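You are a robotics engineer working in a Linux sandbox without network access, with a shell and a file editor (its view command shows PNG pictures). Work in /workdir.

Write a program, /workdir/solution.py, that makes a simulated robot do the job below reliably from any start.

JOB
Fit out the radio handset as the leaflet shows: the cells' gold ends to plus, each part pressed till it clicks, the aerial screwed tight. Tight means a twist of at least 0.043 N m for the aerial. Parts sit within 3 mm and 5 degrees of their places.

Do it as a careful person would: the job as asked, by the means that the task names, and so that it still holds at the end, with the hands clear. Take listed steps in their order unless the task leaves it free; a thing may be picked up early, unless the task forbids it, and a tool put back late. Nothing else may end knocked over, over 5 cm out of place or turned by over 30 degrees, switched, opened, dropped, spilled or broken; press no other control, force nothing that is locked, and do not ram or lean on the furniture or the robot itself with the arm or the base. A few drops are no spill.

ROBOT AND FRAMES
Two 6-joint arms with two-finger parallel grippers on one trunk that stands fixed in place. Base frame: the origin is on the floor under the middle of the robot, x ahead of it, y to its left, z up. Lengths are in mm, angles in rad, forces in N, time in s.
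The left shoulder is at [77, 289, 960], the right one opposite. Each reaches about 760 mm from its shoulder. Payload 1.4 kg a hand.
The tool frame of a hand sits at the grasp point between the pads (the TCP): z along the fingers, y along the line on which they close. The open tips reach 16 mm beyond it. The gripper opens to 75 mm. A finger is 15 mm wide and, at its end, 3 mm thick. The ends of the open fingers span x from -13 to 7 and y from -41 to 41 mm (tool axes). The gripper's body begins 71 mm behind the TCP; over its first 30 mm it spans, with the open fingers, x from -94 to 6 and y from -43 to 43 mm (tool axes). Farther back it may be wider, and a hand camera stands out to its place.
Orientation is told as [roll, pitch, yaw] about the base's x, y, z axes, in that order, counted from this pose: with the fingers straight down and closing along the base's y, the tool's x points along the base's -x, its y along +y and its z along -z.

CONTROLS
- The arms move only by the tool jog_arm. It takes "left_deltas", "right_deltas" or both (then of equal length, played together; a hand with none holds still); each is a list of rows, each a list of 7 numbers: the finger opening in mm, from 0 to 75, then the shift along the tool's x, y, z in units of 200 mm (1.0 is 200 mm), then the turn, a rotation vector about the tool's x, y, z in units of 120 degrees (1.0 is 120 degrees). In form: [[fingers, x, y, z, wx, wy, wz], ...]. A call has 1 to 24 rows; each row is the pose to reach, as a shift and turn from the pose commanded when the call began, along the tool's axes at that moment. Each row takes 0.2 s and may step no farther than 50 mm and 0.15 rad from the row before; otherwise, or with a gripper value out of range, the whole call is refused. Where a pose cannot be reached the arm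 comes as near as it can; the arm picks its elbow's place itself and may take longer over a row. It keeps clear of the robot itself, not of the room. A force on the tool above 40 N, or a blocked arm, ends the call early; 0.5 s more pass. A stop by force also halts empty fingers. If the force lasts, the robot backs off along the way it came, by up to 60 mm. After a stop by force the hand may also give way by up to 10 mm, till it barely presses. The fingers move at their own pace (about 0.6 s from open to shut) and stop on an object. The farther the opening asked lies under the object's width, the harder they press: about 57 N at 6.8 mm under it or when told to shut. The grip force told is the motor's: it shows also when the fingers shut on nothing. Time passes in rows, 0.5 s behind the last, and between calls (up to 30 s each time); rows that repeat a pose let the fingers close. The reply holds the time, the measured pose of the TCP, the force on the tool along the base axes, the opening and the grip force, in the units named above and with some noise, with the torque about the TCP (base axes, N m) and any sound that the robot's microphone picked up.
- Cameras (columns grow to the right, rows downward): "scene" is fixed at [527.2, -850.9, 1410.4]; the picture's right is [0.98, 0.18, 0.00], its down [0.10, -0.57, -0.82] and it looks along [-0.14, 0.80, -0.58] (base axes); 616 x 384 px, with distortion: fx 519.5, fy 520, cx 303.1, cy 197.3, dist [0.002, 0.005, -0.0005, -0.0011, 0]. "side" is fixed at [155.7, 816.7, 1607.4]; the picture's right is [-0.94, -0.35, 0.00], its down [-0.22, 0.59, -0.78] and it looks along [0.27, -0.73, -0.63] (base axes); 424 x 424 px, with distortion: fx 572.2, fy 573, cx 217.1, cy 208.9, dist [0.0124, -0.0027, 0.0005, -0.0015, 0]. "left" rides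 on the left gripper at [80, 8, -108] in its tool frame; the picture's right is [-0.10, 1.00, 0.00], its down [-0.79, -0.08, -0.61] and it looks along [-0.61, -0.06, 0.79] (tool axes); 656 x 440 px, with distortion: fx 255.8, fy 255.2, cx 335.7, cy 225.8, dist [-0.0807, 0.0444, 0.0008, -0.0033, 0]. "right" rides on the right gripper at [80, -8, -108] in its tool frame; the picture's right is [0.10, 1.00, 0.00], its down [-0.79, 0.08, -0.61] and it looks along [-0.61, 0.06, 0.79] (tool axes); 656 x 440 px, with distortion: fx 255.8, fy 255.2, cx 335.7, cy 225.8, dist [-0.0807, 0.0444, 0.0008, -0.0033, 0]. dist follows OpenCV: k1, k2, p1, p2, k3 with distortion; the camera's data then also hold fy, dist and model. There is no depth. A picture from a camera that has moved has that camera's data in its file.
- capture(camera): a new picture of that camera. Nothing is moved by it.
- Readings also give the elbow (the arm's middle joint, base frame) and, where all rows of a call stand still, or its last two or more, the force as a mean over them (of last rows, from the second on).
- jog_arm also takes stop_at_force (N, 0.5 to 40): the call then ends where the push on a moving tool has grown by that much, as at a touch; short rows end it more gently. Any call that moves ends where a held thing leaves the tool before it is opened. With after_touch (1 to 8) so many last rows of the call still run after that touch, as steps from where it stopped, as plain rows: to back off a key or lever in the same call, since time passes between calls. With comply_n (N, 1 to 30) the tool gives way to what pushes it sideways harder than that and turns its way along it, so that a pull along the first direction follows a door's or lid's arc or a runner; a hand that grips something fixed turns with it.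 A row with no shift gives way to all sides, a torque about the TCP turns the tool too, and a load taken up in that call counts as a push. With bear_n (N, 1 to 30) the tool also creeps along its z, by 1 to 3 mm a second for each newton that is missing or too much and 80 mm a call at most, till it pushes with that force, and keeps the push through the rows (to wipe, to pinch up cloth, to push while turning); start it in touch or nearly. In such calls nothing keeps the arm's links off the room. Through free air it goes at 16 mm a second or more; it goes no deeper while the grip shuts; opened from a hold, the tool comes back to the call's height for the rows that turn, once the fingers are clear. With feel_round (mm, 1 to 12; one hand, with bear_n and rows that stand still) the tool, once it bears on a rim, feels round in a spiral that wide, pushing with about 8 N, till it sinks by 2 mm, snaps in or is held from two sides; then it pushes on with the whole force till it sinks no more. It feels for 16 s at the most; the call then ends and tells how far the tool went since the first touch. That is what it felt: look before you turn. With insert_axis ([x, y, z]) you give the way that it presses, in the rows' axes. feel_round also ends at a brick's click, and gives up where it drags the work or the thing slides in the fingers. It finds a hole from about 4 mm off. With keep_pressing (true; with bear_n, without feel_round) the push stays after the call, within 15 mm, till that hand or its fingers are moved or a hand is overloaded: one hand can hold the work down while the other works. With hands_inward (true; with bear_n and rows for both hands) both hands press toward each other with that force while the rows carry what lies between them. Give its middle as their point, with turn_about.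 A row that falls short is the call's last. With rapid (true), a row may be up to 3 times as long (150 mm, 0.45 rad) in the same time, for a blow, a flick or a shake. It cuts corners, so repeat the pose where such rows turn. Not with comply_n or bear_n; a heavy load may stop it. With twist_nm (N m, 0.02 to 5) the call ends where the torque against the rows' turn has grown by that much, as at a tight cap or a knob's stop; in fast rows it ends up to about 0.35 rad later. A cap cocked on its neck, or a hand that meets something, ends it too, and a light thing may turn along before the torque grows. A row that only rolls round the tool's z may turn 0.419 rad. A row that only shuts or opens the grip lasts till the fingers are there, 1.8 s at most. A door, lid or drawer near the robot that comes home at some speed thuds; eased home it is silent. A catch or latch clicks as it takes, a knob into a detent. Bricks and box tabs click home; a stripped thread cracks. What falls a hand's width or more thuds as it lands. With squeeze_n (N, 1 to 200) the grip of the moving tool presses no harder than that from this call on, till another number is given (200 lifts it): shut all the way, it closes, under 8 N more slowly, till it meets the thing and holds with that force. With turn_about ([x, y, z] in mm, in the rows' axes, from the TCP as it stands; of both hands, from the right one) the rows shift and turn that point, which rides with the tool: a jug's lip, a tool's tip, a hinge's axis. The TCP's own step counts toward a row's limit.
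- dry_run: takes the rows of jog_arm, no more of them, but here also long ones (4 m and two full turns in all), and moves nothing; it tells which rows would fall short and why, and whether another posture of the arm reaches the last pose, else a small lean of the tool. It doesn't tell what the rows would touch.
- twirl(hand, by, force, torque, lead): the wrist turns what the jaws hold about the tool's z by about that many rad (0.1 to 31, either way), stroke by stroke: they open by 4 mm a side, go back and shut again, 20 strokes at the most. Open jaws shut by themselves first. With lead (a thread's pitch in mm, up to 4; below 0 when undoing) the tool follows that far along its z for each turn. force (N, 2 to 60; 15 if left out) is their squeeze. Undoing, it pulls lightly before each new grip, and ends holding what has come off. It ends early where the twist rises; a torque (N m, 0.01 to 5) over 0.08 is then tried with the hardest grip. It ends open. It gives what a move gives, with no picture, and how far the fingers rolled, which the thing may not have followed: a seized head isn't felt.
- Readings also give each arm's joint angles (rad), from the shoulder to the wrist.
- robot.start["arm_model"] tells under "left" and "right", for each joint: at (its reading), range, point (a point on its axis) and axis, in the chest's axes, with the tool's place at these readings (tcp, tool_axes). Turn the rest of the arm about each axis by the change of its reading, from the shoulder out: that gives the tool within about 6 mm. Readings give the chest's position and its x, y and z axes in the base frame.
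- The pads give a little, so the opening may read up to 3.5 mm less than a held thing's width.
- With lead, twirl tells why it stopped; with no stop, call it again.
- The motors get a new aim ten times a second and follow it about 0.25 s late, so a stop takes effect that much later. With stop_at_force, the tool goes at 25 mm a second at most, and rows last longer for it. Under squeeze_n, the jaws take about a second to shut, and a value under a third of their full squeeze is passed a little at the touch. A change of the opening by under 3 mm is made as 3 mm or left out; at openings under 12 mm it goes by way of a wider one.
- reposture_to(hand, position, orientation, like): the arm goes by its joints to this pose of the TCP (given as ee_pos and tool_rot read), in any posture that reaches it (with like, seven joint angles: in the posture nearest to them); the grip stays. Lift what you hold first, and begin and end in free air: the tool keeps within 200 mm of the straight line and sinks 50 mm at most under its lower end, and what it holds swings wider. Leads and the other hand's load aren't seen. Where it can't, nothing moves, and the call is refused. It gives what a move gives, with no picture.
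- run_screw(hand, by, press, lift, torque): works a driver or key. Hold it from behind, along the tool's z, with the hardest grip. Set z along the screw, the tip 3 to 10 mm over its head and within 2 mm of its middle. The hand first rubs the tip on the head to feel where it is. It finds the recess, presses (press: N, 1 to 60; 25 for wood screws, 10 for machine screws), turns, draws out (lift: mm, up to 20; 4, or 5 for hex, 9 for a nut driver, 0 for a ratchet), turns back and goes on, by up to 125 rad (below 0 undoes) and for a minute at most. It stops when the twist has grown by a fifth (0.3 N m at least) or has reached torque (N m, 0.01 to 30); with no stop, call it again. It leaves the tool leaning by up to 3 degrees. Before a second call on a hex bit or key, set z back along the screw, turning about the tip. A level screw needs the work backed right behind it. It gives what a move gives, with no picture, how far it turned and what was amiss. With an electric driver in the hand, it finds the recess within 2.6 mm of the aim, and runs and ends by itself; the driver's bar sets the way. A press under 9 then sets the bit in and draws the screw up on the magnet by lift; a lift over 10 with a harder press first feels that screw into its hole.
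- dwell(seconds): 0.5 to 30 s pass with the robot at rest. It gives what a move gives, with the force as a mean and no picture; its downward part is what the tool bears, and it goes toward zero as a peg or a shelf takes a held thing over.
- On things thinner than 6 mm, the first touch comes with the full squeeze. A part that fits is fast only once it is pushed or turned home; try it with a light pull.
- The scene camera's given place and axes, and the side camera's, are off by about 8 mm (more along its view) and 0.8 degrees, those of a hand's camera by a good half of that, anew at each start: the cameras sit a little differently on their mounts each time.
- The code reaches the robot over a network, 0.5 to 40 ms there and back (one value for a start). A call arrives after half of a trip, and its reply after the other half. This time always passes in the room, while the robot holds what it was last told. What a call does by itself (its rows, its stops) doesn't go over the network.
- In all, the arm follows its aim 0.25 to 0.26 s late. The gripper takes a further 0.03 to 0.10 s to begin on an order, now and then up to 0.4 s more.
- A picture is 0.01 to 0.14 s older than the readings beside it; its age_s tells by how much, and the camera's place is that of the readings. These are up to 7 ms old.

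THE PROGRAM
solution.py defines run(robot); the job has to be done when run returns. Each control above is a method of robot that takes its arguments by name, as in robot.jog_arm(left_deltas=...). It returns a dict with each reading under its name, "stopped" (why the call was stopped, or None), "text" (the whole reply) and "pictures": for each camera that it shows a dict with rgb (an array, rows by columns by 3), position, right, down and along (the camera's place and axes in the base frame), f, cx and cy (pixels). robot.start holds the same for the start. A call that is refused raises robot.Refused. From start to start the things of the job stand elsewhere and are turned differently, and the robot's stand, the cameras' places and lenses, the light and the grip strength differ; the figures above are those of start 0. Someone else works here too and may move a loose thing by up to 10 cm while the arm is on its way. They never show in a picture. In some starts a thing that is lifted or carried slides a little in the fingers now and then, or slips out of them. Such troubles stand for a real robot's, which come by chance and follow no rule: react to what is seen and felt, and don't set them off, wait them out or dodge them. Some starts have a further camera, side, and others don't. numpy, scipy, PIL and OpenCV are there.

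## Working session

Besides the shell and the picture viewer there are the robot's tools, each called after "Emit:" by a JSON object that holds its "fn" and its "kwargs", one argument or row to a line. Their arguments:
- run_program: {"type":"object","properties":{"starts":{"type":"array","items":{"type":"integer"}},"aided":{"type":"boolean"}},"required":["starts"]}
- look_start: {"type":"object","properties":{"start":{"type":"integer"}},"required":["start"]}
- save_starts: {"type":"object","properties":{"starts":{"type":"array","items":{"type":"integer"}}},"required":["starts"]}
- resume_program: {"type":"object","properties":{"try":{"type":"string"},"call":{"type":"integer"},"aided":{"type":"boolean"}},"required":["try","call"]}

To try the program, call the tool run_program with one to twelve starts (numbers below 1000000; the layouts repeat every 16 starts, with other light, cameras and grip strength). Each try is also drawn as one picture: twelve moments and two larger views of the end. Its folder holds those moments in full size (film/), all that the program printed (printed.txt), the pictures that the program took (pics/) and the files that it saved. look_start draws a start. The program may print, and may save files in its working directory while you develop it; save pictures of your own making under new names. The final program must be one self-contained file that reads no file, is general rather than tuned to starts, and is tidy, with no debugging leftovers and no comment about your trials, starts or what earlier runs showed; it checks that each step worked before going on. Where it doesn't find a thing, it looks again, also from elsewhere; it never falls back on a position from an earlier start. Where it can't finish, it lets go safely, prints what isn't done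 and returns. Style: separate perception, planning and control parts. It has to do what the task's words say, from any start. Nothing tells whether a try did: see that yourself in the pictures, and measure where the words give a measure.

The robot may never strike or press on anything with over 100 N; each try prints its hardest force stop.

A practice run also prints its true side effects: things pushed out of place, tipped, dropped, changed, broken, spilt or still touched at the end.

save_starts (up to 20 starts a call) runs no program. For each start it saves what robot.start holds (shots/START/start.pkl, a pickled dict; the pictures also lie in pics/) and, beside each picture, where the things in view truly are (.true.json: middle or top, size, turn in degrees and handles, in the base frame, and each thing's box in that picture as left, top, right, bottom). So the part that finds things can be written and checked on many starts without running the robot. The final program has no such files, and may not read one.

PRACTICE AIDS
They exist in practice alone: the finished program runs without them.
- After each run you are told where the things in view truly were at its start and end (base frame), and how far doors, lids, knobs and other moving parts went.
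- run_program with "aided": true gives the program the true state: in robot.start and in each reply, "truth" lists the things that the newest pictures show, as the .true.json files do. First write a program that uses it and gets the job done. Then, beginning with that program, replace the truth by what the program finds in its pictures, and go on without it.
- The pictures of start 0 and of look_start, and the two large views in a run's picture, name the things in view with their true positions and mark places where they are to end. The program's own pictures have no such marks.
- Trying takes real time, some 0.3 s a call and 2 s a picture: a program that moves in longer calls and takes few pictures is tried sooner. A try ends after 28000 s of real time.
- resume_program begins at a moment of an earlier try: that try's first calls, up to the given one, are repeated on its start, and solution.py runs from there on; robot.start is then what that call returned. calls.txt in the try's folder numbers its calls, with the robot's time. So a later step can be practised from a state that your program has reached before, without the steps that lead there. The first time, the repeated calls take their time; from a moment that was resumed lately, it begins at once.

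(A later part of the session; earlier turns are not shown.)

```bash
cd /workdir && cat src/26_parts.py
```

```text
# ======================================================================================
# Perception: the loose parts. A part's frame lies at its middle, turned like the handset's
# when the part is in its seat.
# ======================================================================================

class Kind:
    """A sort of thing: its convex, coloured pieces and the ways it can rest on a level top."""

    def __init__(self, name, pieces, rests, axis=None):
        self.name, self.pieces, self.axis = name, pieces, axis
        self.solids = [points for _, points in pieces]
        self.points = np.vstack(self.solids)
        self.half = np.abs(self.points).max(0)
        self.rests = [shift(z=-apply(T, self.points)[:, 2].min()) @ T for T in rests]

    def foot(self, T):
        return apply(T, self.points)[..., 2].min(-1)


def lying(points):
    return points[:, [2, 0, 1]]


def knob(colour):
    return Kind(colour + " knob", [(colour, lathe((-10.1, 7.2), (9.0, 7.2))),
                                   (colour, lathe((4.9, 8.75), (9.3, 8.75), (10.1, 7.95)))],
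                [np.eye(4), turn(X, np.pi), turn(X, np.pi / 2 - 0.1)], Z)


CELL = Kind("cell", [("green", lying(lathe((-24.5, 7), (8, 7)))), ("gold", lying(lathe((8, 7), (24.5, 7))))],
            [np.eye(4)], X)
COVER = Kind("cover", [("black", block((-32.4, 32.4), (-26.9, 26.9), (-11.25, 11.25)))], [np.eye(4)])
CRYSTAL = Kind("crystal", [("orange", block((-8, 8), (-4, 4), (-12, 12)))],
               [turn(X, np.pi / 2), np.eye(4), turn(Y, np.pi / 2)])
RED_KNOB, BLUE_KNOB = knob("red"), knob("blue")
AERIAL = Kind("aerial", [("dark", lathe((-50, 7.25), (-23.3, 7.25), (-18, 2.8))),
                         ("dark", lathe((44.3, 3.3), (49, 3.3), (50, 2.3))), (None, lathe((-18, 2.4), (44, 2.4)))],
              [np.eye(4)], Z)
HOLDER = Kind("holder", [("wood", block((-38, 38), (-75, 75), (-4, 4)))], [np.eye(4)])


def showing(view, colour, points):
    """For each point 1 where the view shows this colour, 0 where another, NaN where nothing."""
    pixels = view.project(points).reshape(-1, 2)
    inside = view.inside(pixels)
    columns, rows = np.int32(np.where(inside[:, None], pixels + 0.5, 0)).T
    seen = inside & (view.blind_to(colour)[rows, columns] == 0)
    return np.where(seen, view.mask(colour)[rows, columns] / 255, np.nan).reshape(points.shape[:-1])


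def mean_seen(values, axis):
    """Mean of the values that are not NaN, taken lower where they are few."""
    return np.nansum(values, axis) / (np.isfinite(values).sum(axis) + 0.3)


def blob_spots(views, piece, table):
    """Places where the views agree on a patch as coloured and as large as a piece."""
    colour, points = piece
    sizes = np.sort(np.ptp(points, axis=0))
    least, most = 0.3 * sizes[0] * sizes[1], 2.6 * sizes[1] * sizes[2]
    heights, tracks = table + np.arange(2.0, 70.0, 3.0), []
    for view in views:
        _, _, stats, middles = cv2.connectedComponentsWithStats(view.mask(colour) & ~view.blind_to(colour))
        areas, middles = stats[1:, 4][stats[1:, 4] > 15], middles[1:][stats[1:, 4] > 15]
        if len(areas):
            track = np.stack([view.on_level(middles, height) for height in heights], 1)
            local = apply(inverse(view.pose), track[:, 3])
            areas = areas * local[:, 2] ** 3 / np.linalg.norm(local, axis=1) / view.focal.prod()
            tracks += list(track[(areas > least) & (areas < most) & (np.linalg.norm(local, axis=1) < 700)])
    if not tracks:
        return []
    tracks = np.array(tracks)
    agreed = mean_seen(np.array([showing(view, colour, tracks) for view in views]), 0)
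    weights = (agreed >= agreed.max(1, keepdims=True) - 0.03) * np.exp(-(heights - table) / 30)
    places = (tracks * weights[..., None]).sum(1) / weights.sum(1, keepdims=True)
    places, spots = places[agreed.max(1) > 0.55], []
    while len(places):
        near = np.linalg.norm(places[:, None] - places, axis=-1) < 6 + 0.25 * sizes[2]
        group = near[near.sum(1).argmax()]
        spots.append(np.median(places[group], 0))
        places = places[~group]
    return spots


def clear_views(views, kind, T, count=8):
    """The nearest views in which most of a thing at pose T would show."""
    points = apply(T, kind.points)
    views = [view for view in views if np.isfinite(showing(view, kind.pieces[0][0], points)).mean() > 0.6]
    return sorted(views, key=lambda view: np.linalg.norm(view.pose[:3, 3] - T[:3, 3]))[:count]


def filling(views, pieces, poses):
    """How well the pieces' colours fill their shapes at each of these poses."""
    shares = []
    for colour, points in filter(operator.itemgetter(0), pieces):
        points = points[::max(1, len(points) // 12)]
        inner = np.vstack([points.mean(0) + share * (points - points.mean(0)) for share in (0.4, 0.8)])
        shares.append(mean_seen(np.array([showing(view, colour, apply(poses, inner)) for view in views]), (0, 2)))
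    return 0.5 * (np.mean(shares, 0) + np.min(shares, 0))


def settled(kind, T, levels):
    """The nearest pose in which the thing rests on one of these levels, if there is one nearby."""
    for rest, level in itertools.product(kind.rests, levels):
        up, wanted = T[2, :3], rest[2, :3]
        if kind.axis is None:
            wanted = np.abs(wanted) * np.where(up < 0, -1, 1)
        else:
            along = wanted @ kind.axis
            wanted = along * kind.axis + np.sqrt(max(1 - along ** 2, 0)) * unit(up - (up @ kind.axis) * kind.axis)
        if up @ wanted > np.cos(0.13) and T[2, 3] - level - rest[2, 3] < 4:
            level_pose = T @ turn(np.cross(wanted, up), 1.0)
            level_pose[2, 3] = level + rest[2, 3]
            return level_pose
    return None


def refine_part(views, kind, guess, levels):
    """Fits a part that lies about at the guessed pose. Returns its pose and how well it matched."""
    views, reach = clear_views(views, kind, guess), max(6.0, 0.25 * kind.half[:2].max())
    if not views:
        return guess, 0.0
    T, met, _ = fit_outline(views, kind.pieces, guess, spread([reach, reach, 2.0], [0.05, 0.05, 0.3]), reach, 1.0)
    level_pose = settled(kind, T, levels)
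    if level_pose is not None:
        T, met, _ = fit_outline(views, kind.pieces, level_pose, spread([3, 3, 0.3], [0.003, 0.003, 0.1]), 3.0, 1.0)
    return T, met * min(1.0, filling(views, kind.pieces, T[None])[0] / 0.75)


def guesses(views, kind, spot, rest, levels):
    """The likeliest poses of a thing that rests in a given way with its first piece near a spot."""
    upright = kind.axis is not None and abs(rest[2, :3] @ kind.axis) > 0.9
    turns = turn(Z, np.linspace(0, 2 * np.pi, 1 if upright else 36, endpoint=False))
    turned = pose(position=spot) @ turns @ pose(rest[:3, :3]) @ pose(position=-kind.pieces[0][1].mean(0))
    lifts = np.array(levels) - kind.foot(turned[0])
    for lift in [*lifts[(lifts > -12) & (lifts < 14)], *[0.0] * int(lifts.max() < -3)]:
        poses = pose(position=block((-3, 0, 3), (-3, 0, 3), (lift,)))[:, None] @ turned
        fills = filling(views, kind.pieces, poses.reshape(-1, 4, 4)).reshape(poses.shape[:2])
        best = fills.max(0).argmax()
        for k in [best, (best + 9) % 36] if kind.axis is None else [best]:
            if fills[:, k].max() > max(0.45, fills.max() - 0.15):
                yield poses[fills[:, k].argmax(), k]


def find_parts(views, kind, levels, least=0.45):
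    """Poses of all things of a kind in the views, the best match first; levels start with the table's."""
    found = []
    for spot in blob_spots(views, kind.pieces[0], levels[0]):
        near = clear_views(views, kind, pose(position=spot))
        for index, rest in enumerate(kind.rests if near else ()):
            fits = [refine_part(views, kind, guess, levels) for guess in guesses(near, kind, spot, rest, levels)]
            found += [(T, met - 0.04 * (index > 0)) for T, met in fits]
    return distinct(found, least)


def find_fallen_aerial(views, levels, level_at, least):
    """As find_parts, for an aerial that lies or leans: its base and its tip are dark spots so far apart."""
    base_piece, tip_piece = AERIAL.pieces[:2]
    base_height, tip_height, found = base_piece[1][:, 2].mean(), tip_piece[1][:, 2].mean(), []
    for base, tip in itertools.product(*(blob_spots(views, piece, levels[0]) for piece in (base_piece, tip_piece))):
        way = tip - np.append(base[:2], level_at(base) + AERIAL.half[0])
        if abs(np.linalg.norm(way) - (tip_height - base_height)) < 14:
            lying = turn(unit(np.cross(Z, way)), np.arccos(unit(way)[2]))
            found.append(refine_part(views, AERIAL, pose(position=tip) @ lying @ shift(z=-tip_height), levels))
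    return distinct(found, least)


def distinct(found, least):
    """Of poses with their matches those that match well enough and are not the same as a better one."""
    kept = []
    for T, met in sorted(found, key=lambda fit: -fit[1]):
        if met > least and all(np.linalg.norm((T - other)[:3, 3]) > 13 for other, _ in kept):
            kept.append((T, met))
    return kept


def visible_share(view, kind, T):
    """How much of a part at pose T the view would show."""
    colour, points = kind.pieces[0]
    points = np.vstack([points, (points + points.mean(0)) / 2])
    return np.isfinite(showing(view, colour, apply(T, points))).mean()


def spot_part(view, kind, rough, doubt):
    """The pose of a part that rests within doubt mm of a rough pose, from one near view; None if it is not there."""
    T, match, _ = fit_outline([view], kind.pieces, rough, spread([doubt, doubt, 0.25, 0.003, 0.003, doubt / 40]),
                              2 + 1.2 * doubt)
    seen = match > 0.45 and visible_share(view, kind, T) > 0.55 and filling([view], kind.pieces[:1], T[None])[0] > 0.3
    return T if seen else None


def fit_held_part(view, kind, held, slides):
    """How well a held part fits the view, its pose, and whether it has slipped. It is taken to sit about at held
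    unless it fits far better after a slide in these directions or a swing between the pads."""
    play = np.diag(np.square([0.6, 0.4, 0.6, 0.01, 0.015, 0.01]))
    slips = np.array([np.append(2.5 * slide * (1, 0, 1), np.zeros(3)) for slide in slides]
                     + [0.05 * np.append(np.cross(Y, held[:3, 3] - 10 * Z), Y)])
    T, match, _ = fit_outline([view], kind.pieces, held, np.linalg.inv(play), 2.0)
    fits = [(match, T, False)]
    for reach in (3.0, 7.0, 12.0):
        T, match, _ = fit_outline([view], kind.pieces, held, np.linalg.inv(play + slips.T @ slips), reach)
        fits.append((match - 0.15 - 0.01 * np.linalg.norm((T - held)[:3, 3]), T, True))
    #D log("      fits", [round(float(f[0]), 2) for f in fits])
    return max(fits, key=operator.itemgetter(0))


def spot_held_part(view, mount, kind, held, slides):
    """A held part's pose in the tool frame, and whether it has slipped; None if it does not show."""
    match, T, slipped = fit_held_part(view.placed(mount), kind, held, slides)
    return (T, slipped) if match > 0.35 else None


def find_held_part(view, mount, kind, held, down):
    """The pose in the tool frame of a part that has slid far down between the pads; None if it does not show."""
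    view, pad = view.placed(mount), np.array([0.0, 0.0, TIP - 6])
    slid = pose(position=np.arange(0, 2 * kind.half.max(), 3.0)[:, None] * unit(down * (1, 0, 1))) @ held
    swings = pose(position=pad) @ turn(Y, np.radians(np.arange(-45, 46, 3))) @ pose(position=-pad)
    poses = (swings[:, None] @ slid).reshape(-1, 4, 4)
    fills = filling([view], kind.pieces[:1], poses) + 0.3 * filling([view], kind.pieces, poses)
    match, T, _ = max((fit_held_part(view, kind, guess, [down]) for guess in poses[np.argsort(-fills)[:6]]),
                      key=operator.itemgetter(0))
    return T if match > 0.45 else None
```

```bash
cd /workdir && cat src/00_head.py src/10_geometry.py src/20_view.py
```

```text
"""Fits out the radio handset: two cells, cover, crystal, two stick knobs, aerial."""
import collections
import contextlib
import copy
import functools
import itertools
import operator

import cv2
import numpy as np
from scipy import linalg, ndimage, optimize
from scipy.spatial.transform import Rotation


# ======================================================================================
# Geometry and kinematics. Poses are 4 x 4 matrices in mm; most helpers take batches.
# ======================================================================================

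X, Y, Z = np.eye(3)
FINGERS_DOWN = np.diag([-1.0, 1.0, -1.0])
SIDES = {"left": 1, "right": -1}
JOINT_LOW = np.array([-2.58, -1.535, 0.55, -1.535, 0.035, -2.059])
JOINT_HIGH = np.array([3.01, 2.059, 3.054, 1.535, 3.106, 2.059])
ARM_BASE = np.array([60.0, 300.0, 960.0])
SHOULDER, UPPER_ARM, FOREARM, WRIST, HAND = 20.0, 264.0, (245.0, 60.0), 74.0, (166.3, 44.0)


def unit(v):
    return v / np.maximum(np.linalg.norm(v, axis=-1, keepdims=True), 1e-12)


def pose(rotation=np.eye(3), position=(0.0, 0.0, 0.0)):
    rotation, position = np.asarray(rotation, float), np.asarray(position, float)
    out = np.zeros(np.broadcast_shapes(rotation.shape[:-2], position.shape[:-1]) + (4, 4))
    out[..., :3, :3], out[..., :3, 3], out[..., 3, 3] = rotation, position, 1.0
    return out


def shift(x=0.0, y=0.0, z=0.0):
    return pose(position=np.stack(np.broadcast_arrays(x, y, z), -1))


def turn(axis, angle):
    """Pose that turns about an axis through the origin."""
    vector = np.asarray(axis, float) * np.asarray(angle, float)[..., None]
    matrix = Rotation.from_rotvec(vector.reshape(-1, 3)).as_matrix()
    return pose(matrix.reshape(vector.shape[:-1] + (3, 3)))


def about(point, angle):
    """Pose that turns about the upright through a point."""
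    return pose(position=point) @ turn(Z, angle) @ pose(position=-point)


def twist(v):
    """Pose from three shifts and a rotation vector."""
    v = np.asarray(v, float)
    return pose(position=v[..., :3]) @ turn(v[..., 3:], 1.0)


def untwist(T):
    vector = Rotation.from_matrix(T[..., :3, :3].reshape(-1, 3, 3)).as_rotvec()
    return np.concatenate([T[..., :3, 3], vector.reshape(T.shape[:-2] + (3,))], -1)


def inverse(T):
    back = np.swapaxes(T[..., :3, :3], -1, -2)
    return pose(back, -(back @ T[..., :3, 3:])[..., 0])


def apply(T, points):
    """Points (... x 3) under one pose, or points (n x 3) under a batch of poses."""
    offset = T[:3, 3] if T.ndim == 2 else T[..., None, :3, 3]
    return np.asarray(points, float) @ np.swapaxes(T[..., :3, :3], -1, -2) + offset


def blend(start, end, fractions):
    """Poses along the straight way from start to end."""
    fractions = np.asarray(fractions, float)
    turning = untwist(inverse(start) @ end)[3:]
    way = start @ turn(turning, fractions)
    way[..., :3, 3] = start[:3, 3] + fractions[..., None] * (end - start)[:3, 3]
    return way


def tilt_of(T):
    """Angle between a pose's z axis and the upright."""
    return np.arccos(np.clip(T[..., 2, 2], -1.0, 1.0))


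def heading_of(T):
    return np.arctan2(T[..., 1, 0], T[..., 0, 0])


def link_poses(side, q):
    """Frames of the six joints and of the tool."""
    sign, q = SIDES[side], np.moveaxis(np.asarray(q, float), -1, 0)
    steps = (pose(position=ARM_BASE * (1, sign, 1)) @ turn(-sign * Z, q[0]),
             shift(x=SHOULDER) @ turn(Y, q[1]),
             shift(z=UPPER_ARM) @ turn(Y, q[2] - np.pi / 2),
             shift(FOREARM[0], 0.0, FOREARM[1]) @ turn(Y, q[3]),
             shift(x=WRIST) @ turn(sign * Z, q[4] - np.pi / 2),
             turn(-sign * X, q[5]),
             shift(HAND[0], 0.0, -HAND[1]) @ turn(Y, np.pi / 2))
    return list(itertools.accumulate(steps, np.matmul))


def forward(side, q):
    return link_poses(side, q)[-1]


def jacobian(side, q):
    """Shift and turn of the tool (base axes) for each joint."""
    sign, frames = SIDES[side], link_poses(side, q)
    axes = np.stack([f[..., :3, :3] @ a for f, a in zip(frames, (-sign * Z, Y, Y, Y, sign * Z, -sign * X))], -2)
    levers = np.stack([frames[-1][..., :3, 3] - f[..., :3, 3] for f in frames[:6]], -2)
    return np.swapaxes(np.concatenate([np.cross(axes, levers), axes], -1), -1, -2)


def backward(side, T):
    """Elbow-up joint angles for tool poses; NaN where they are out of reach."""
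    sign, x, z = SIDES[side], T[..., :3, 0], T[..., :3, 2]
    wrist = T[..., :3, 3] - HAND[1] * x - HAND[0] * z - ARM_BASE * (1, sign, 1)
    azimuth = np.arctan2(wrist[..., 1], wrist[..., 0])
    out = unit(wrist * (1, 1, 0))
    across = np.cross(Z, out)
    pitch = np.arctan2(-z[..., 2], (z * out).sum(-1))
    along = np.cos(pitch)[..., None] * out - np.sin(pitch)[..., None] * Z
    knuckle = wrist - WRIST * along
    radius, height, forearm = (knuckle * out).sum(-1) - SHOULDER, knuckle[..., 2], np.hypot(*FOREARM)
    cosine = (radius ** 2 + height ** 2 - UPPER_ARM ** 2 - forearm ** 2) / (2 * UPPER_ARM * forearm)
    bend = np.arccos(np.where(np.abs(cosine) <= 1, cosine, np.nan))
    lean = np.arctan2(radius, height) - np.arctan2(forearm * np.sin(bend), UPPER_ARM + forearm * np.cos(bend))
    elbow = bend + np.arctan2(FOREARM[1], FOREARM[0])
    under = np.cross(across, along)
    roll = np.arctan2((np.cross(under, x) * z).sum(-1), (under * x).sum(-1))
    swing = np.arcsin(np.clip((z * across).sum(-1), -1, 1))
    return np.stack([-sign * azimuth, lean, elbow, pitch - lean - elbow + np.pi / 2,
                     np.pi / 2 + sign * swing, -sign * roll], -1)


def read_motors(side, T, q):
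    """The joint angles that best agree with both the reading T of the tool's pose and their own, coarser reading q."""
    weights = np.repeat([1 / 0.1, 1 / 0.0005], 3)
    slopes, now = weights[:, None] * jacobian(side, q), forward(side, q)
    errors = weights * np.append((T - now)[:3, 3], untwist(T @ inverse(now))[3:])
    return q + np.linalg.solve(slopes.T @ slopes + spread([0.001] * 6), slopes.T @ errors)


def joint_room(q):
    """Distance of the nearest joint from its limit; -1 where there is no posture."""
    return np.nan_to_num(np.minimum(q - JOINT_LOW, JOINT_HIGH - q).min(-1), nan=-1.0)


def robust_fit(residuals, start, steps, prior, rounds=4):
    """Gauss-Newton fit that discounts outliers.

    residuals maps a batch of parameter vectors to errors in standard deviations, prior is the
    information on the parameters' being zero. Returns the parameters, the information that the
    errors gave on them, and the last errors."""
    x, steps = np.array(start, float), np.asarray(steps, float)
    for _ in range(rounds):
        errors = residuals(x + np.vstack([np.zeros(len(x)), np.diag(steps)]))
        slopes = (errors[1:] - errors[0]) / steps[:, None]
        scale = max(2.0, 2.0 * np.median(np.abs(errors[0])))
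        weighted = slopes / (1 + (errors[0] / scale) ** 2)
        information = weighted @ slopes.T
        x -= np.linalg.solve(information + prior, weighted @ errors[0] + prior @ x)
    return x, information, residuals(x[None])[0]


def spread(*sigmas):
    """Information matrix of independent parameters with these standard deviations."""
    return np.diag(1.0 / np.square(np.hstack(sigmas)))


# ======================================================================================
# Perception: pictures
# ======================================================================================

# hue and its tolerance in degrees, range of saturation, range of brightness
COLOURS = {
    "red": (0, 13, 0.38, 1.0, 0.15, 9.0),
    "blue": (221, 16, 0.30, 1.0, 0.15, 9.0),
    "orange": (22, 6.5, 0.45, 1.0, 0.35, 9.0),
    "wood": (31, 6, 0.28, 0.60, 0.45, 9.0),
    "gold": (46, 10, 0.38, 1.0, 0.30, 9.0),
    "green": (138, 42, 0.11, 1.0, 0.12, 0.75),
    "black": (0, 180, 0.0, 0.25, 0.0, 0.47),
    "dark": (0, 180, 0.0, 1.0, 0.0, 0.50),
    "pale": (0, 180, 0.0, 0.16, 0.55, 9.0),
}


def white_of(picture):
    """The colour that bright, pale surfaces have in a picture."""
    sample = cv2.blur(np.asarray(picture["rgb"], np.float32), (5, 5))[::4, ::4].reshape(-1, 3)
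    level = sample.mean(-1)
    pale = (np.ptp(sample, axis=-1) < 0.35 * level) & (sample.max(-1) < 250)
    if pale.sum() > 100:
        sample, level = sample[pale], level[pale]
    return np.maximum(np.median(sample[level >= 0.6 * np.percentile(level, 97)], 0), 1.0)


class View:
    """A picture, its white and its lens, and the pose of the camera that took it."""

    def __init__(self, picture, white=None):
        self.focal = np.array([picture["f"], picture.get("fy", picture["f"])])
        self.centre = np.array([picture["cx"], picture["cy"]])
        self.dist = np.array(picture.get("dist", np.zeros(5)), float)
        axes = np.array([picture["right"], picture["down"], picture["along"]], float).T
        self.pose = pose(Rotation.from_matrix(axes).as_matrix(), picture["position"])
        self.white = np.float32(white_of(picture) if white is None else white)
        self._paint(picture["rgb"])

    def _paint(self, rgb):
        self.rgb = np.ascontiguousarray(rgb, np.uint8)
        self.hidden, self.lookalikes, self._tints = np.zeros(self.rgb.shape[:2], np.uint8), {}, {}

    def repainted(self, rgb):
        """Another picture through the same lens, in the camera's own frame."""
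        other = self.placed(np.eye(4))
        other._paint(rgb)
        return other

    def placed(self, T):
        """The same view in a frame in which its camera has pose T."""
        other = copy.copy(self)
        other.pose = T
        return other

    def pixels(self, points):
        """Pixels of points given in the camera's frame."""
        k1, k2, p1, p2, k3 = self.dist
        x, y = np.moveaxis(np.clip(points[..., :2] / np.maximum(points[..., 2:], 1e-3), -3, 3), -1, 0)
        r2 = x * x + y * y
        gain = 1 + r2 * (k1 + r2 * (k2 + r2 * k3))
        return self.centre + self.focal * np.stack([x * gain + 2 * p1 * x * y + p2 * (r2 + 2 * x * x),
                                                    y * gain + 2 * p2 * x * y + p1 * (r2 + 2 * y * y)], -1)

    def project(self, points):
        return self.pixels(apply(inverse(self.pose), points))

    def rays(self, pixels):
        """Directions, in the camera's frame, in which these pixels look."""
        pixels = np.asarray(pixels, float)
        lens = np.array([[self.focal[0], 0, self.centre[0]], [0, self.focal[1], self.centre[1]], [0, 0, 1]])
        flat = cv2.undistortPointsIter(pixels.reshape(-1, 1, 2), lens, self.dist, None, None, (3, 30, 1e-8))
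        return np.concatenate([flat.reshape(pixels.shape), np.ones(pixels.shape[:-1] + (1,))], -1)

    def on_level(self, pixels, height):
        """Points at this height that the pixels show."""
        rays = self.rays(pixels) @ self.pose[:3, :3].T
        return self.pose[:3, 3] + rays * (height - self.pose[2, 3]) / np.minimum(rays[..., 2:], -1e-3)

    def inside(self, pixels, margin=2):
        size = np.array(self.hidden.shape[::-1])
        return ((pixels >= margin) & (pixels <= size - 1 - margin)).all(-1)

    @staticmethod
    def sample(image, pixels):
        """Values of an image at a two-dimensional array of pixels."""
        return cv2.remap(image, pixels.astype(np.float32), None, cv2.INTER_LINEAR, borderMode=cv2.BORDER_REPLICATE)

    def colours(self, pixels):
        """White-balanced colours at a two-dimensional array of pixels."""
        return self.sample(self.rgb, pixels) / self.white

    def _tint(self, colour):
        """The mask of a colour and the likeness to it. To spare memory, only those of two colours are kept."""
        if colour not in self._tints:
            hue, width, dull, vivid, dark, bright = COLOURS[colour]
            h, s, v = cv2.split(cv2.cvtColor(cv2.GaussianBlur(self.rgb / self.white, (0, 0), 0.8), cv2.COLOR_RGB2HSV))
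            off = np.minimum(np.abs(h - hue), 360 - np.abs(h - hue))
            match = (off <= width) & (s >= dull) & (s <= vivid) & (v >= dark) & (v <= bright)
            like = (ramp(off, 1.8 * width, width) * ramp(s, 0.35 * dull - 0.01, 1.1 * dull)
                    * ramp(s, 1.6 * vivid, vivid) * ramp(v, 1.6 * bright, 0.6 * bright))
            if len(self._tints) == 2:
                del self._tints[next(iter(self._tints))]
            self._tints[colour] = np.uint8(255) * match, np.uint8(255 * like)
        return self._tints[colour]

    def mask(self, colour):
        """255 where the picture has this colour, else 0."""
        return self._tint(colour)[0]

    def likeness(self, colour, pixels):
        """How near each of these pixels comes to a colour, from 0 to 1, in shade as in light."""
        return self.sample(self._tint(colour)[1], pixels) / 255

    def covered_by(self, solids):
        """255 where these convex solids show, or nearly."""
        cover = np.zeros_like(self.hidden)
        for points in solids:
            if apply(inverse(self.pose), points)[:, 2].min() > 10:
                cv2.fillConvexPoly(cover, cv2.convexHull(np.int32(np.round(self.project(points)))), 255)
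        return cv2.dilate(cover, np.ones((5, 5), np.uint8))

    def hide(self, solids, lookalikes=()):
        """A copy of the view that is blind where these solids are, and blind to a colour where its lookalikes are."""
        other = copy.copy(self)
        other.hidden = self.hidden | self.covered_by(solids)
        other.lookalikes = {colour: self.covered_by(alike) for colour, alike in lookalikes}
        return other

    def blind_to(self, colour):
        return self.hidden | self.lookalikes[colour] if colour in self.lookalikes else self.hidden


def ramp(values, none, full):
    return np.clip((values - none) / (full - none), 0, 1)


def peak_offset(before, top, after):
    """Where a parabola through three neighbouring values has its top."""
    return np.clip(0.5 * (before - after) / np.minimum(before - 2 * top + after, -1e-9), -1, 1)
```

```bash
cd /workdir && cat src/31_clearance.py src/30_survey.py
```

```text
# ======================================================================================
# Planning: the things on the table, and how near the arm comes to them
# ======================================================================================

HANDSET_BODY = ((-85, 85), (-56, 56), (0, FACE))
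# spans of what stands on the face: socket, boss, stud, and on each side stick, bay wall and cell clips
HANDSET_SOLIDS = ([((-51.5, -28.5), (33.5, 48.5), (FACE, 38)), ((-9, 9), (31, 49), (FACE, 34)),
                   ((-3, 3), (37, 43), (FACE, 42))]
                  + [span for x in (-1, 1) for span in (
                      ((60 * x - 11, 60 * x + 11), (-19, 3), (FACE, 37)),
                      ((60 * x - 3, 60 * x + 3), (-11, -5), (FACE, 54)),
                      ((28 * x - 2, 28 * x + 2), (-45, 3), (FACE, 46)),
                      ((18.5 * x - 3, 18.5 * x + 3), (-46, 4), (FACE, 40)),
                      ((10 * x - 1.5, 10 * x + 1.5), (-28.5, -13.5), (FACE, 41)))])
# the coloured patches of the face
HANDSET_PATCHES = [("dark", block((-29.5, 29.5), (-46, 4), (FACE, 46))),
                   ("dark", block((-51.5, -28.5), (33.5, 48.5), (FACE, 38))),
                   ("dark", lathe((FACE, 9), (34, 9)) + (0, 40, 0))] + [
    patch for colour, middle in RINGS.items()
    for patch in ((colour, lathe((0, RING_RADIUS)) + middle), ("dark", lathe((0, 15), (12, 4)) + middle))]
DARKS = {"dark", "black", "green"}
LEAFLET_WIDTH = 440.0


class Part:
    """A part of the job: its seat in the handset's frame, and where it lies while it is loose.

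    travel is its way from the seat's mouth to home; once within entered mm of home it is inside. The hand has
    to be able to bring it to one of its stops: cells go in aslant, and a push does the last few mm."""

    def __init__(self, name, kind, seat, travel, entered):
        self.name, self.kind, self.seat, self.travel, self.entered = name, kind, seat, travel, entered
        self.stops = (shift(z=6.6) @ seat @ turn(Y, np.array([0.245, -0.245])) if kind is CELL
                      else shift(z=0.25 * travel) @ seat[None])
        self.pose, self.in_way_of, self.seated, self.fitted, self.attempts = None, None, False, False, 0

    def set_in(self):
        """Notes that the part is in its seat, and that no attempt has yet been made to get it home."""
        self.seated, self.attempts = True, 0


def job_parts():
    """The parts in the leaflet's order."""
    return [Part("first cell", CELL, shift(-0.3, -6, 41), 12.0, 4.5),
            Part("second cell", CELL, shift(-0.3, -36, 41), 12.0, 4.5),
            Part("cover", COVER, shift(0, -21, 41.25), 17.0, 8.0),
            Part("crystal", CRYSTAL, shift(-40, 41, 42), 8.0, 4.5),
            Part("red knob", RED_KNOB, shift(-60, -8, 54.1), 10.0, 5.0),
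            Part("blue knob", BLUE_KNOB, shift(60, -8, 54.1), 10.0, 5.0),
            Part("aerial", AERIAL, shift(0, 40, 84), 8.0, 5.3)]


class World:
    """What is known about the table, and the poses of each tool at which something went wrong."""

    def __init__(self, handset):
        self.handset, self.table, self.parts = handset, handset[2, 3], job_parts()
        self.holder, self.leaflet, self.clutter, self.feet, self.ground = None, None, [], [], np.zeros((0, 3))
        self.mishaps = {side: [] for side in SIDES}

    @property
    def levels(self):
        return self.table, self.table + 2 * HOLDER.half[2]

    def place_of(self, part):
        return self.handset @ part.seat if part.seated else part.pose

    def first_to_move(self, part):
        """Of the parts that are in another's way the nearest to the robot, or else the given part."""
        hindering = [other for other in self.parts if other.in_way_of is not None and other.pose is not None]
        return min(hindering, key=lambda other: other.pose[0, 3], default=part)

    def others(self, *parts):
        return [(other.kind, self.place_of(other)) for other in self.parts
                if other not in parts and self.place_of(other) is not None]

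    def boxes(self, *without):
        boxes = [spanned(self.handset, *spans) for spans in [HANDSET_BODY] + HANDSET_SOLIDS] + self.clutter
        if self.leaflet is not None:
            boxes.append(self.leaflet)
        if self.holder is not None:
            boxes += [Box(self.holder, HOLDER.half), spanned(self.holder, (-27, 27), (-48, 48), (0, 15))]
        return boxes + [Box(T, kind.half) for kind, T in self.others(*without)]

    def level_at(self, point):
        """The height of the top that lies under a point."""
        if self.on_handset(shift(*point[:2], self.table + 2 * FACE)):
            return self.table + FACE
        on_holder = self.holder is not None and within(point, [Box(self.holder, HOLDER.half + 200 * Z)], 0.0)
        return self.levels[int(on_holder)]

    def sightings(self, views, part, leniency):
        """Poses and matches of things like a part: first the plain ones, then those that may have merged with
        the handset's patches."""
        least = (0.45 if part.kind is CELL else 0.62) - leniency
        yield from find_parts(views, part.kind, self.levels, least)
        views = [view.hide([], self.lookalikes(part)) for view in views]
        yield from find_parts(views, part.kind, self.levels, least)
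        if part.kind is AERIAL:
            yield from find_fallen_aerial(views, self.levels, self.level_at, 0.45 - 0.7 * leniency)

    def find_loose(self, views, parts, leniency):
        """Finds those of these like parts that are not seated. The nearer one is to be fitted first."""
        loose, found = [part for part in parts if not part.seated], []
        seats = [self.place_of(part) for part in parts if part.seated]
        for T, _ in self.sightings(views, loose[0], leniency) if loose else ():
            #D log("  found", loose[0].kind.name, T[:3, 3], "tilt %.0f" % np.degrees(tilt_of(T)), "%.2f" % _)
            if all(np.linalg.norm((T - other)[:3, 3]) > 13 for other in seats + found):
                found.append(T)
            if len(found) == len(loose):
                break
        found.sort(key=lambda T: T[0, 3])
        found += [part.pose for part in loose if part.pose is not None and self.on_handset(part.pose)]
        for part, T in zip(loose, found + [None] * len(loose)):
            part.pose = T

    def take_stock(self, views, rng, leniency=0.0):
        """Finds the loose parts and what else is in the way."""
        for _, parts in itertools.groupby(self.parts, operator.attrgetter("kind")):
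            self.find_loose(views, list(parts), leniency)
        if holders := find_parts(views, HOLDER, self.levels):
            self.holder = holders[0][0]
        if self.leaflet is None and (box := find_leaflet(views, self.table, rng)):
            self.feet += list(apply(box.pose, block((-1, 1), (-1,), (1,)) * box.half))
            self.leaflet = box._replace(half=box.half + max(45.0, LEAFLET_WIDTH - 2 * box.half[0]) * X)
        self.clutter = []
        self.feet += [corner for box in self.boxes() if box is not self.leaflet
                      for corner in apply(box.pose, block(*[(-1, 1)] * 3) * box.half)]
        self.ground = find_ground(views, self.table, np.array(self.feet))
        self.clutter = find_clutter(views, self.table, self.boxes())

    def patches(self, part):
        """The coloured solids of the handset and of the other parts."""
        return ([(colour, apply(self.handset, points)) for colour, points in HANDSET_PATCHES]
                + [(colour, apply(T, points)) for kind, T in self.others(part) for colour, points in kind.pieces])

    def lookalikes(self, part):
        """For each colour of a part the other solids that look like that."""
        return [(own, [points for colour, points in self.patches(part) if colour == own or {own, colour} <= DARKS])
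                for own, _ in part.kind.pieces if own]

    def isolate(self, view, part, T):
        """The view, blind to the solids that may hide a part at pose T or look like it."""
        eye, foot = view.pose[:3, 3], part.kind.foot(T)
        before = [points for _, points in self.patches(part) if points[:, 2].max() > foot
                  and np.linalg.norm(points.mean(0) - eye) < np.linalg.norm(T[:3, 3] - eye)]
        return view.hide(before, self.lookalikes(part))

    def on_handset(self, T):
        return bool(within(T[:3, 3], [spanned(self.handset, *HANDSET_BODY[:2], (FACE, 150))], 0.0))


def finger_balls():
    """Centres and radii of balls that fill the finger on the tool's +y side, y counted from its pad."""
    balls = []
    for z in (13.8, 10.0, 5.5, 0.0, -7.0, -16.0, -27.0, -41.0, -58.0):
        back, front, thick = (np.interp(-z, -FINGER[:, 0], column) for column in FINGER[:, 1:].T)
        balls += [(x, thick / 2, z, thick / 2) for x in np.linspace(back + thick / 2, front - thick / 2, 4)]
    return np.array(balls)


FINGER_BALLS = finger_balls()
# the gripper's body, its motor, and its camera on a stalk
BODY_BALLS = np.array([(x, y, -86, 20) for x in (-8, -44, -80) for y in (-32, 0, 32)]
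                      + [(-44, 0, -125, 38), (-44, 0, -166, 42), (88, -7, -118, 17), (88, 7, -118, 17)]
                      + [(x, 0, -120, 12) for x in (8, 33, 58)])


def hand_balls(opening):
    finger = FINGER_BALLS + (0, opening / 2, 0, 0)
    return np.vstack([finger, finger * (1, -1, 1, 1), BODY_BALLS])


def part_balls(kind, T):
    """Balls that fill a part at pose T."""
    radius = min(kind.half.min(), 8.0)
    spots = block(*(np.linspace(radius - half, half - radius, int(half / radius + 0.5)) for half in kind.half))
    return np.column_stack([apply(T, spots), np.full(len(spots), radius)])


def arm_balls(model, q, balls):
    """Centres and radii of balls that ride with the tool, and of some along the forearm."""
    frames = [model.base @ frame for frame in link_poses(model.side, q)]
    elbow, knuckle, wrist = (frame[..., :3, 3] for frame in frames[2:5])
    links = np.stack([wrist, knuckle, (2 * knuckle + elbow) / 3, (knuckle + 2 * elbow) / 3], -2)
    return np.concatenate([apply(frames[-1], balls[:, :3]), links], -2), np.append(balls[:, 3], [45, 45, 55, 55])


def robot_boxes(side):
    """Boxes round the trunk's beam and round the parked hand of the other arm."""
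    return [spanned(np.eye(4), (-155, 155), (-400, 400), (700, 895)),
            spanned(park_pose(side) @ shift(y=-2 * park_pose(side)[1, 3]), (-100, 110), (-60, 60), (-230, 20))]


def clearance(centres, radii, boxes, most=40.0):
    """For each set of balls the least distance to any of the boxes."""
    least = np.full(centres.shape[:-2], most)
    low, high = (centres - radii[:, None]).min(-2), (centres + radii[:, None]).max(-2)
    for box in boxes:
        extent = np.abs(box.pose[:3, :3]) @ box.half + most
        near = ((low < box.pose[:3, 3] + extent) & (high > box.pose[:3, 3] - extent)).all(-1)
        beyond = np.abs(apply(inverse(box.pose), centres[near])) - box.half
        distance = np.sqrt((np.maximum(beyond, 0) ** 2).sum(-1)) + np.minimum(beyond.max(-1), 0) - radii
        least[near] = np.minimum(least[near], distance.min(-1))
    return least


def height_over(centres, radii, level):
    return (centres[..., 2] - radii).min(-1) - level


def outward(side, T):
    """The level direction from an arm's foot to a pose."""
    return unit((T[..., :3, 3] - ARM_BASE * (1, SIDES[side], 1)) * (1, 1, 0))


def raised(model, T, height):
    """Tool poses with the fingertips so much higher, leaning outward as far as the arm needs to reach them."""
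    tips, axis = shift(z=height) @ T @ pose(position=TIP_MIDDLE), np.cross(outward(model.side, T), Z)
    poses = np.array([pose((turn(axis, lean) @ T)[..., :3, :3], tips[..., :3, 3]) @ pose(position=-TIP_MIDDLE)
                      for lean in np.arange(0, 0.7, 0.08)])
    best = np.minimum(model.room(model.solve(poses)), 0.05).argmax(0)
    return np.take_along_axis(poses, best[None, ..., None, None], 0)[0]


def free_path(model, start, goal, balls, world, boxes):
    """Joint angles of a low way from start to goal that keeps clear of the boxes, or None."""
    def stations(q, steps):
        T = model.tool(q)
        out = outward(model.side, T)
        aside = pose(position=np.array(steps) @ (-out, np.cross(Z, out))) @ T
        qs = model.solve(raised(model, aside[:, None], np.array([0, 20, 40, 65, 95, 135, 190]))).reshape(-1, 6)
        return np.vstack([q, qs[1:][model.room(qs[1:]) > 0.03]])

    def gaps(way):
        centres, radii = arm_balls(model, way, balls)
        return (np.minimum(clearance(centres, radii, boxes), height_over(centres, radii, world.table)),
                centres[..., :len(balls), 2].min(-1) - world.table)

    def cost(a, b, count):
        a, b = np.broadcast_arrays(a, b)
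        way = np.linspace(a, b, count, axis=-2)
        gap, rise = gaps(way)
        wanted = np.minimum(*(end_gap + 0.3 * np.linalg.norm((way - end) * LEVERS, axis=-1)
                              for end, end_gap in zip((start, goal), end_gaps)))
        lack = np.maximum(np.minimum(wanted, 20.0) - gap, 0).max(-1)
        return np.linalg.norm((b - a) * LEVERS, axis=-1) * (1 + rise.mean(-1) / 200) + 60 * lack + 1e4 * (lack > 9)

    boxes = boxes + robot_boxes(model.side)
    end_gaps, count = gaps(np.array([start, goal]))[0], int(np.linalg.norm((goal - start) * LEVERS) / 35) + 5
    for steps in ([(0, 0), (50, 0), (120, 0)], block((0, 60), (0, -60, 60))):
        first, last = stations(start, steps), stations(goal, steps)
        total = cost(start, first, 8)[:, None] + cost(first[:, None], last, count) + cost(last, goal, 8)
        i, j = np.unravel_index(total.argmin(), total.shape)
        if total[i, j] < 1e4:
            return np.array([first[i], last[j], goal])
    return None


# ======================================================================================
# Planning: where to look from
# ======================================================================================

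LEVERS = np.array([450.0, 450.0, 380.0, 260.0, 240.0, 220.0])  # mm that the hand sweeps for each rad


def hand_pose(position, heading=0.0, lean=0.0, bank=0.0):
    """Tool pose with the camera behind a heading and the fingers leaning toward it from straight down."""
    return pose(position=position) @ turn(Z, heading) @ turn(Y, -lean) @ turn(X, bank) @ pose(FINGERS_DOWN)


def park_pose(side):
    return hand_pose((320.0, 310.0 * SIDES[side], 1085.0), lean=0.55)


def survey_poses(side):
    """High poses that together show the table in front of an arm."""
    sign = SIDES[side]
    return [hand_pose((x, sign * y, z), sign * heading, lean) for x, y, z, heading, lean in (
        (400, 190, 1010, 0.0, 0.6), (385, 170, 975, 0.0, 0.25), (310, 150, 965, 0.0, 0.0),
        (310, 20, 965, -0.2, 0.1), (385, 30, 975, -0.2, 0.3), (405, 60, 990, -0.2, 0.55))]


def survey_postures(model, stray, rng):
    """Joint angles for the survey poses, moved at random by up to stray mm."""
    poses = np.array(survey_poses(model.side))
    moved = pose(position=rng.uniform((-stray, -stray, -0.2 * stray), (0.3 * stray, stray, 0), (len(poses), 3))) @ poses
    moved = model.solve(moved @ turn(Z, rng.uniform(-0.01, 0.01, len(poses)) * stray))
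    return np.where(model.room(moved)[:, None] > 0.05, moved, model.solve(poses))


def calibration_postures(model, handset, count, rng):
    """Postures as unlike each other as may be that show the whole handset from a safe height."""
    tries = 6000
    places = handset[:3, 3] + rng.uniform((-170, -150, 175), (15, 150, 240), (tries, 3))
    poses = hand_pose(places, rng.uniform(-np.pi, np.pi, tries), rng.uniform(-0.5, 0.7, tries),
                      rng.uniform(-0.45, 0.45, tries))
    q, cameras = model.solve(poses), poses @ model.mount
    seen = apply(inverse(cameras) @ handset, block((-75, 75), (-40, 45), (FACE,)))
    slopes = seen[..., :2] / seen[..., 2:]
    good = ((model.room(q) > 0.15) & (np.abs(slopes[..., 0]).max(1) < 1.0) & (slopes[..., 1].min(1) > -0.8)
            & (slopes[..., 1].max(1) < -0.08) & (cameras[:, 2, 3] > handset[2, 3] + 210)
            & (cameras[:, 0, 3] < handset[0, 3] + 40) & (SIDES[model.side] * places[:, 1] > -130))
    distance = np.linalg.norm(cameras[:, :3, 3] - handset[:3, 3], axis=1)
    q = q[good][np.argsort(distance[good])[:150]]
    if len(q) == 0:
        return q
    marks, chosen = np.column_stack([q[:, 0], q[:, 1:4].sum(1), q[:, 4], q[:, 5] / 2]), [0]
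    while len(chosen) < min(count, len(q)):
        chosen.append(np.linalg.norm(marks[:, None] - marks[chosen], axis=-1).min(1).argmax())
    return q[chosen][np.argsort(q[chosen, 5])]
```

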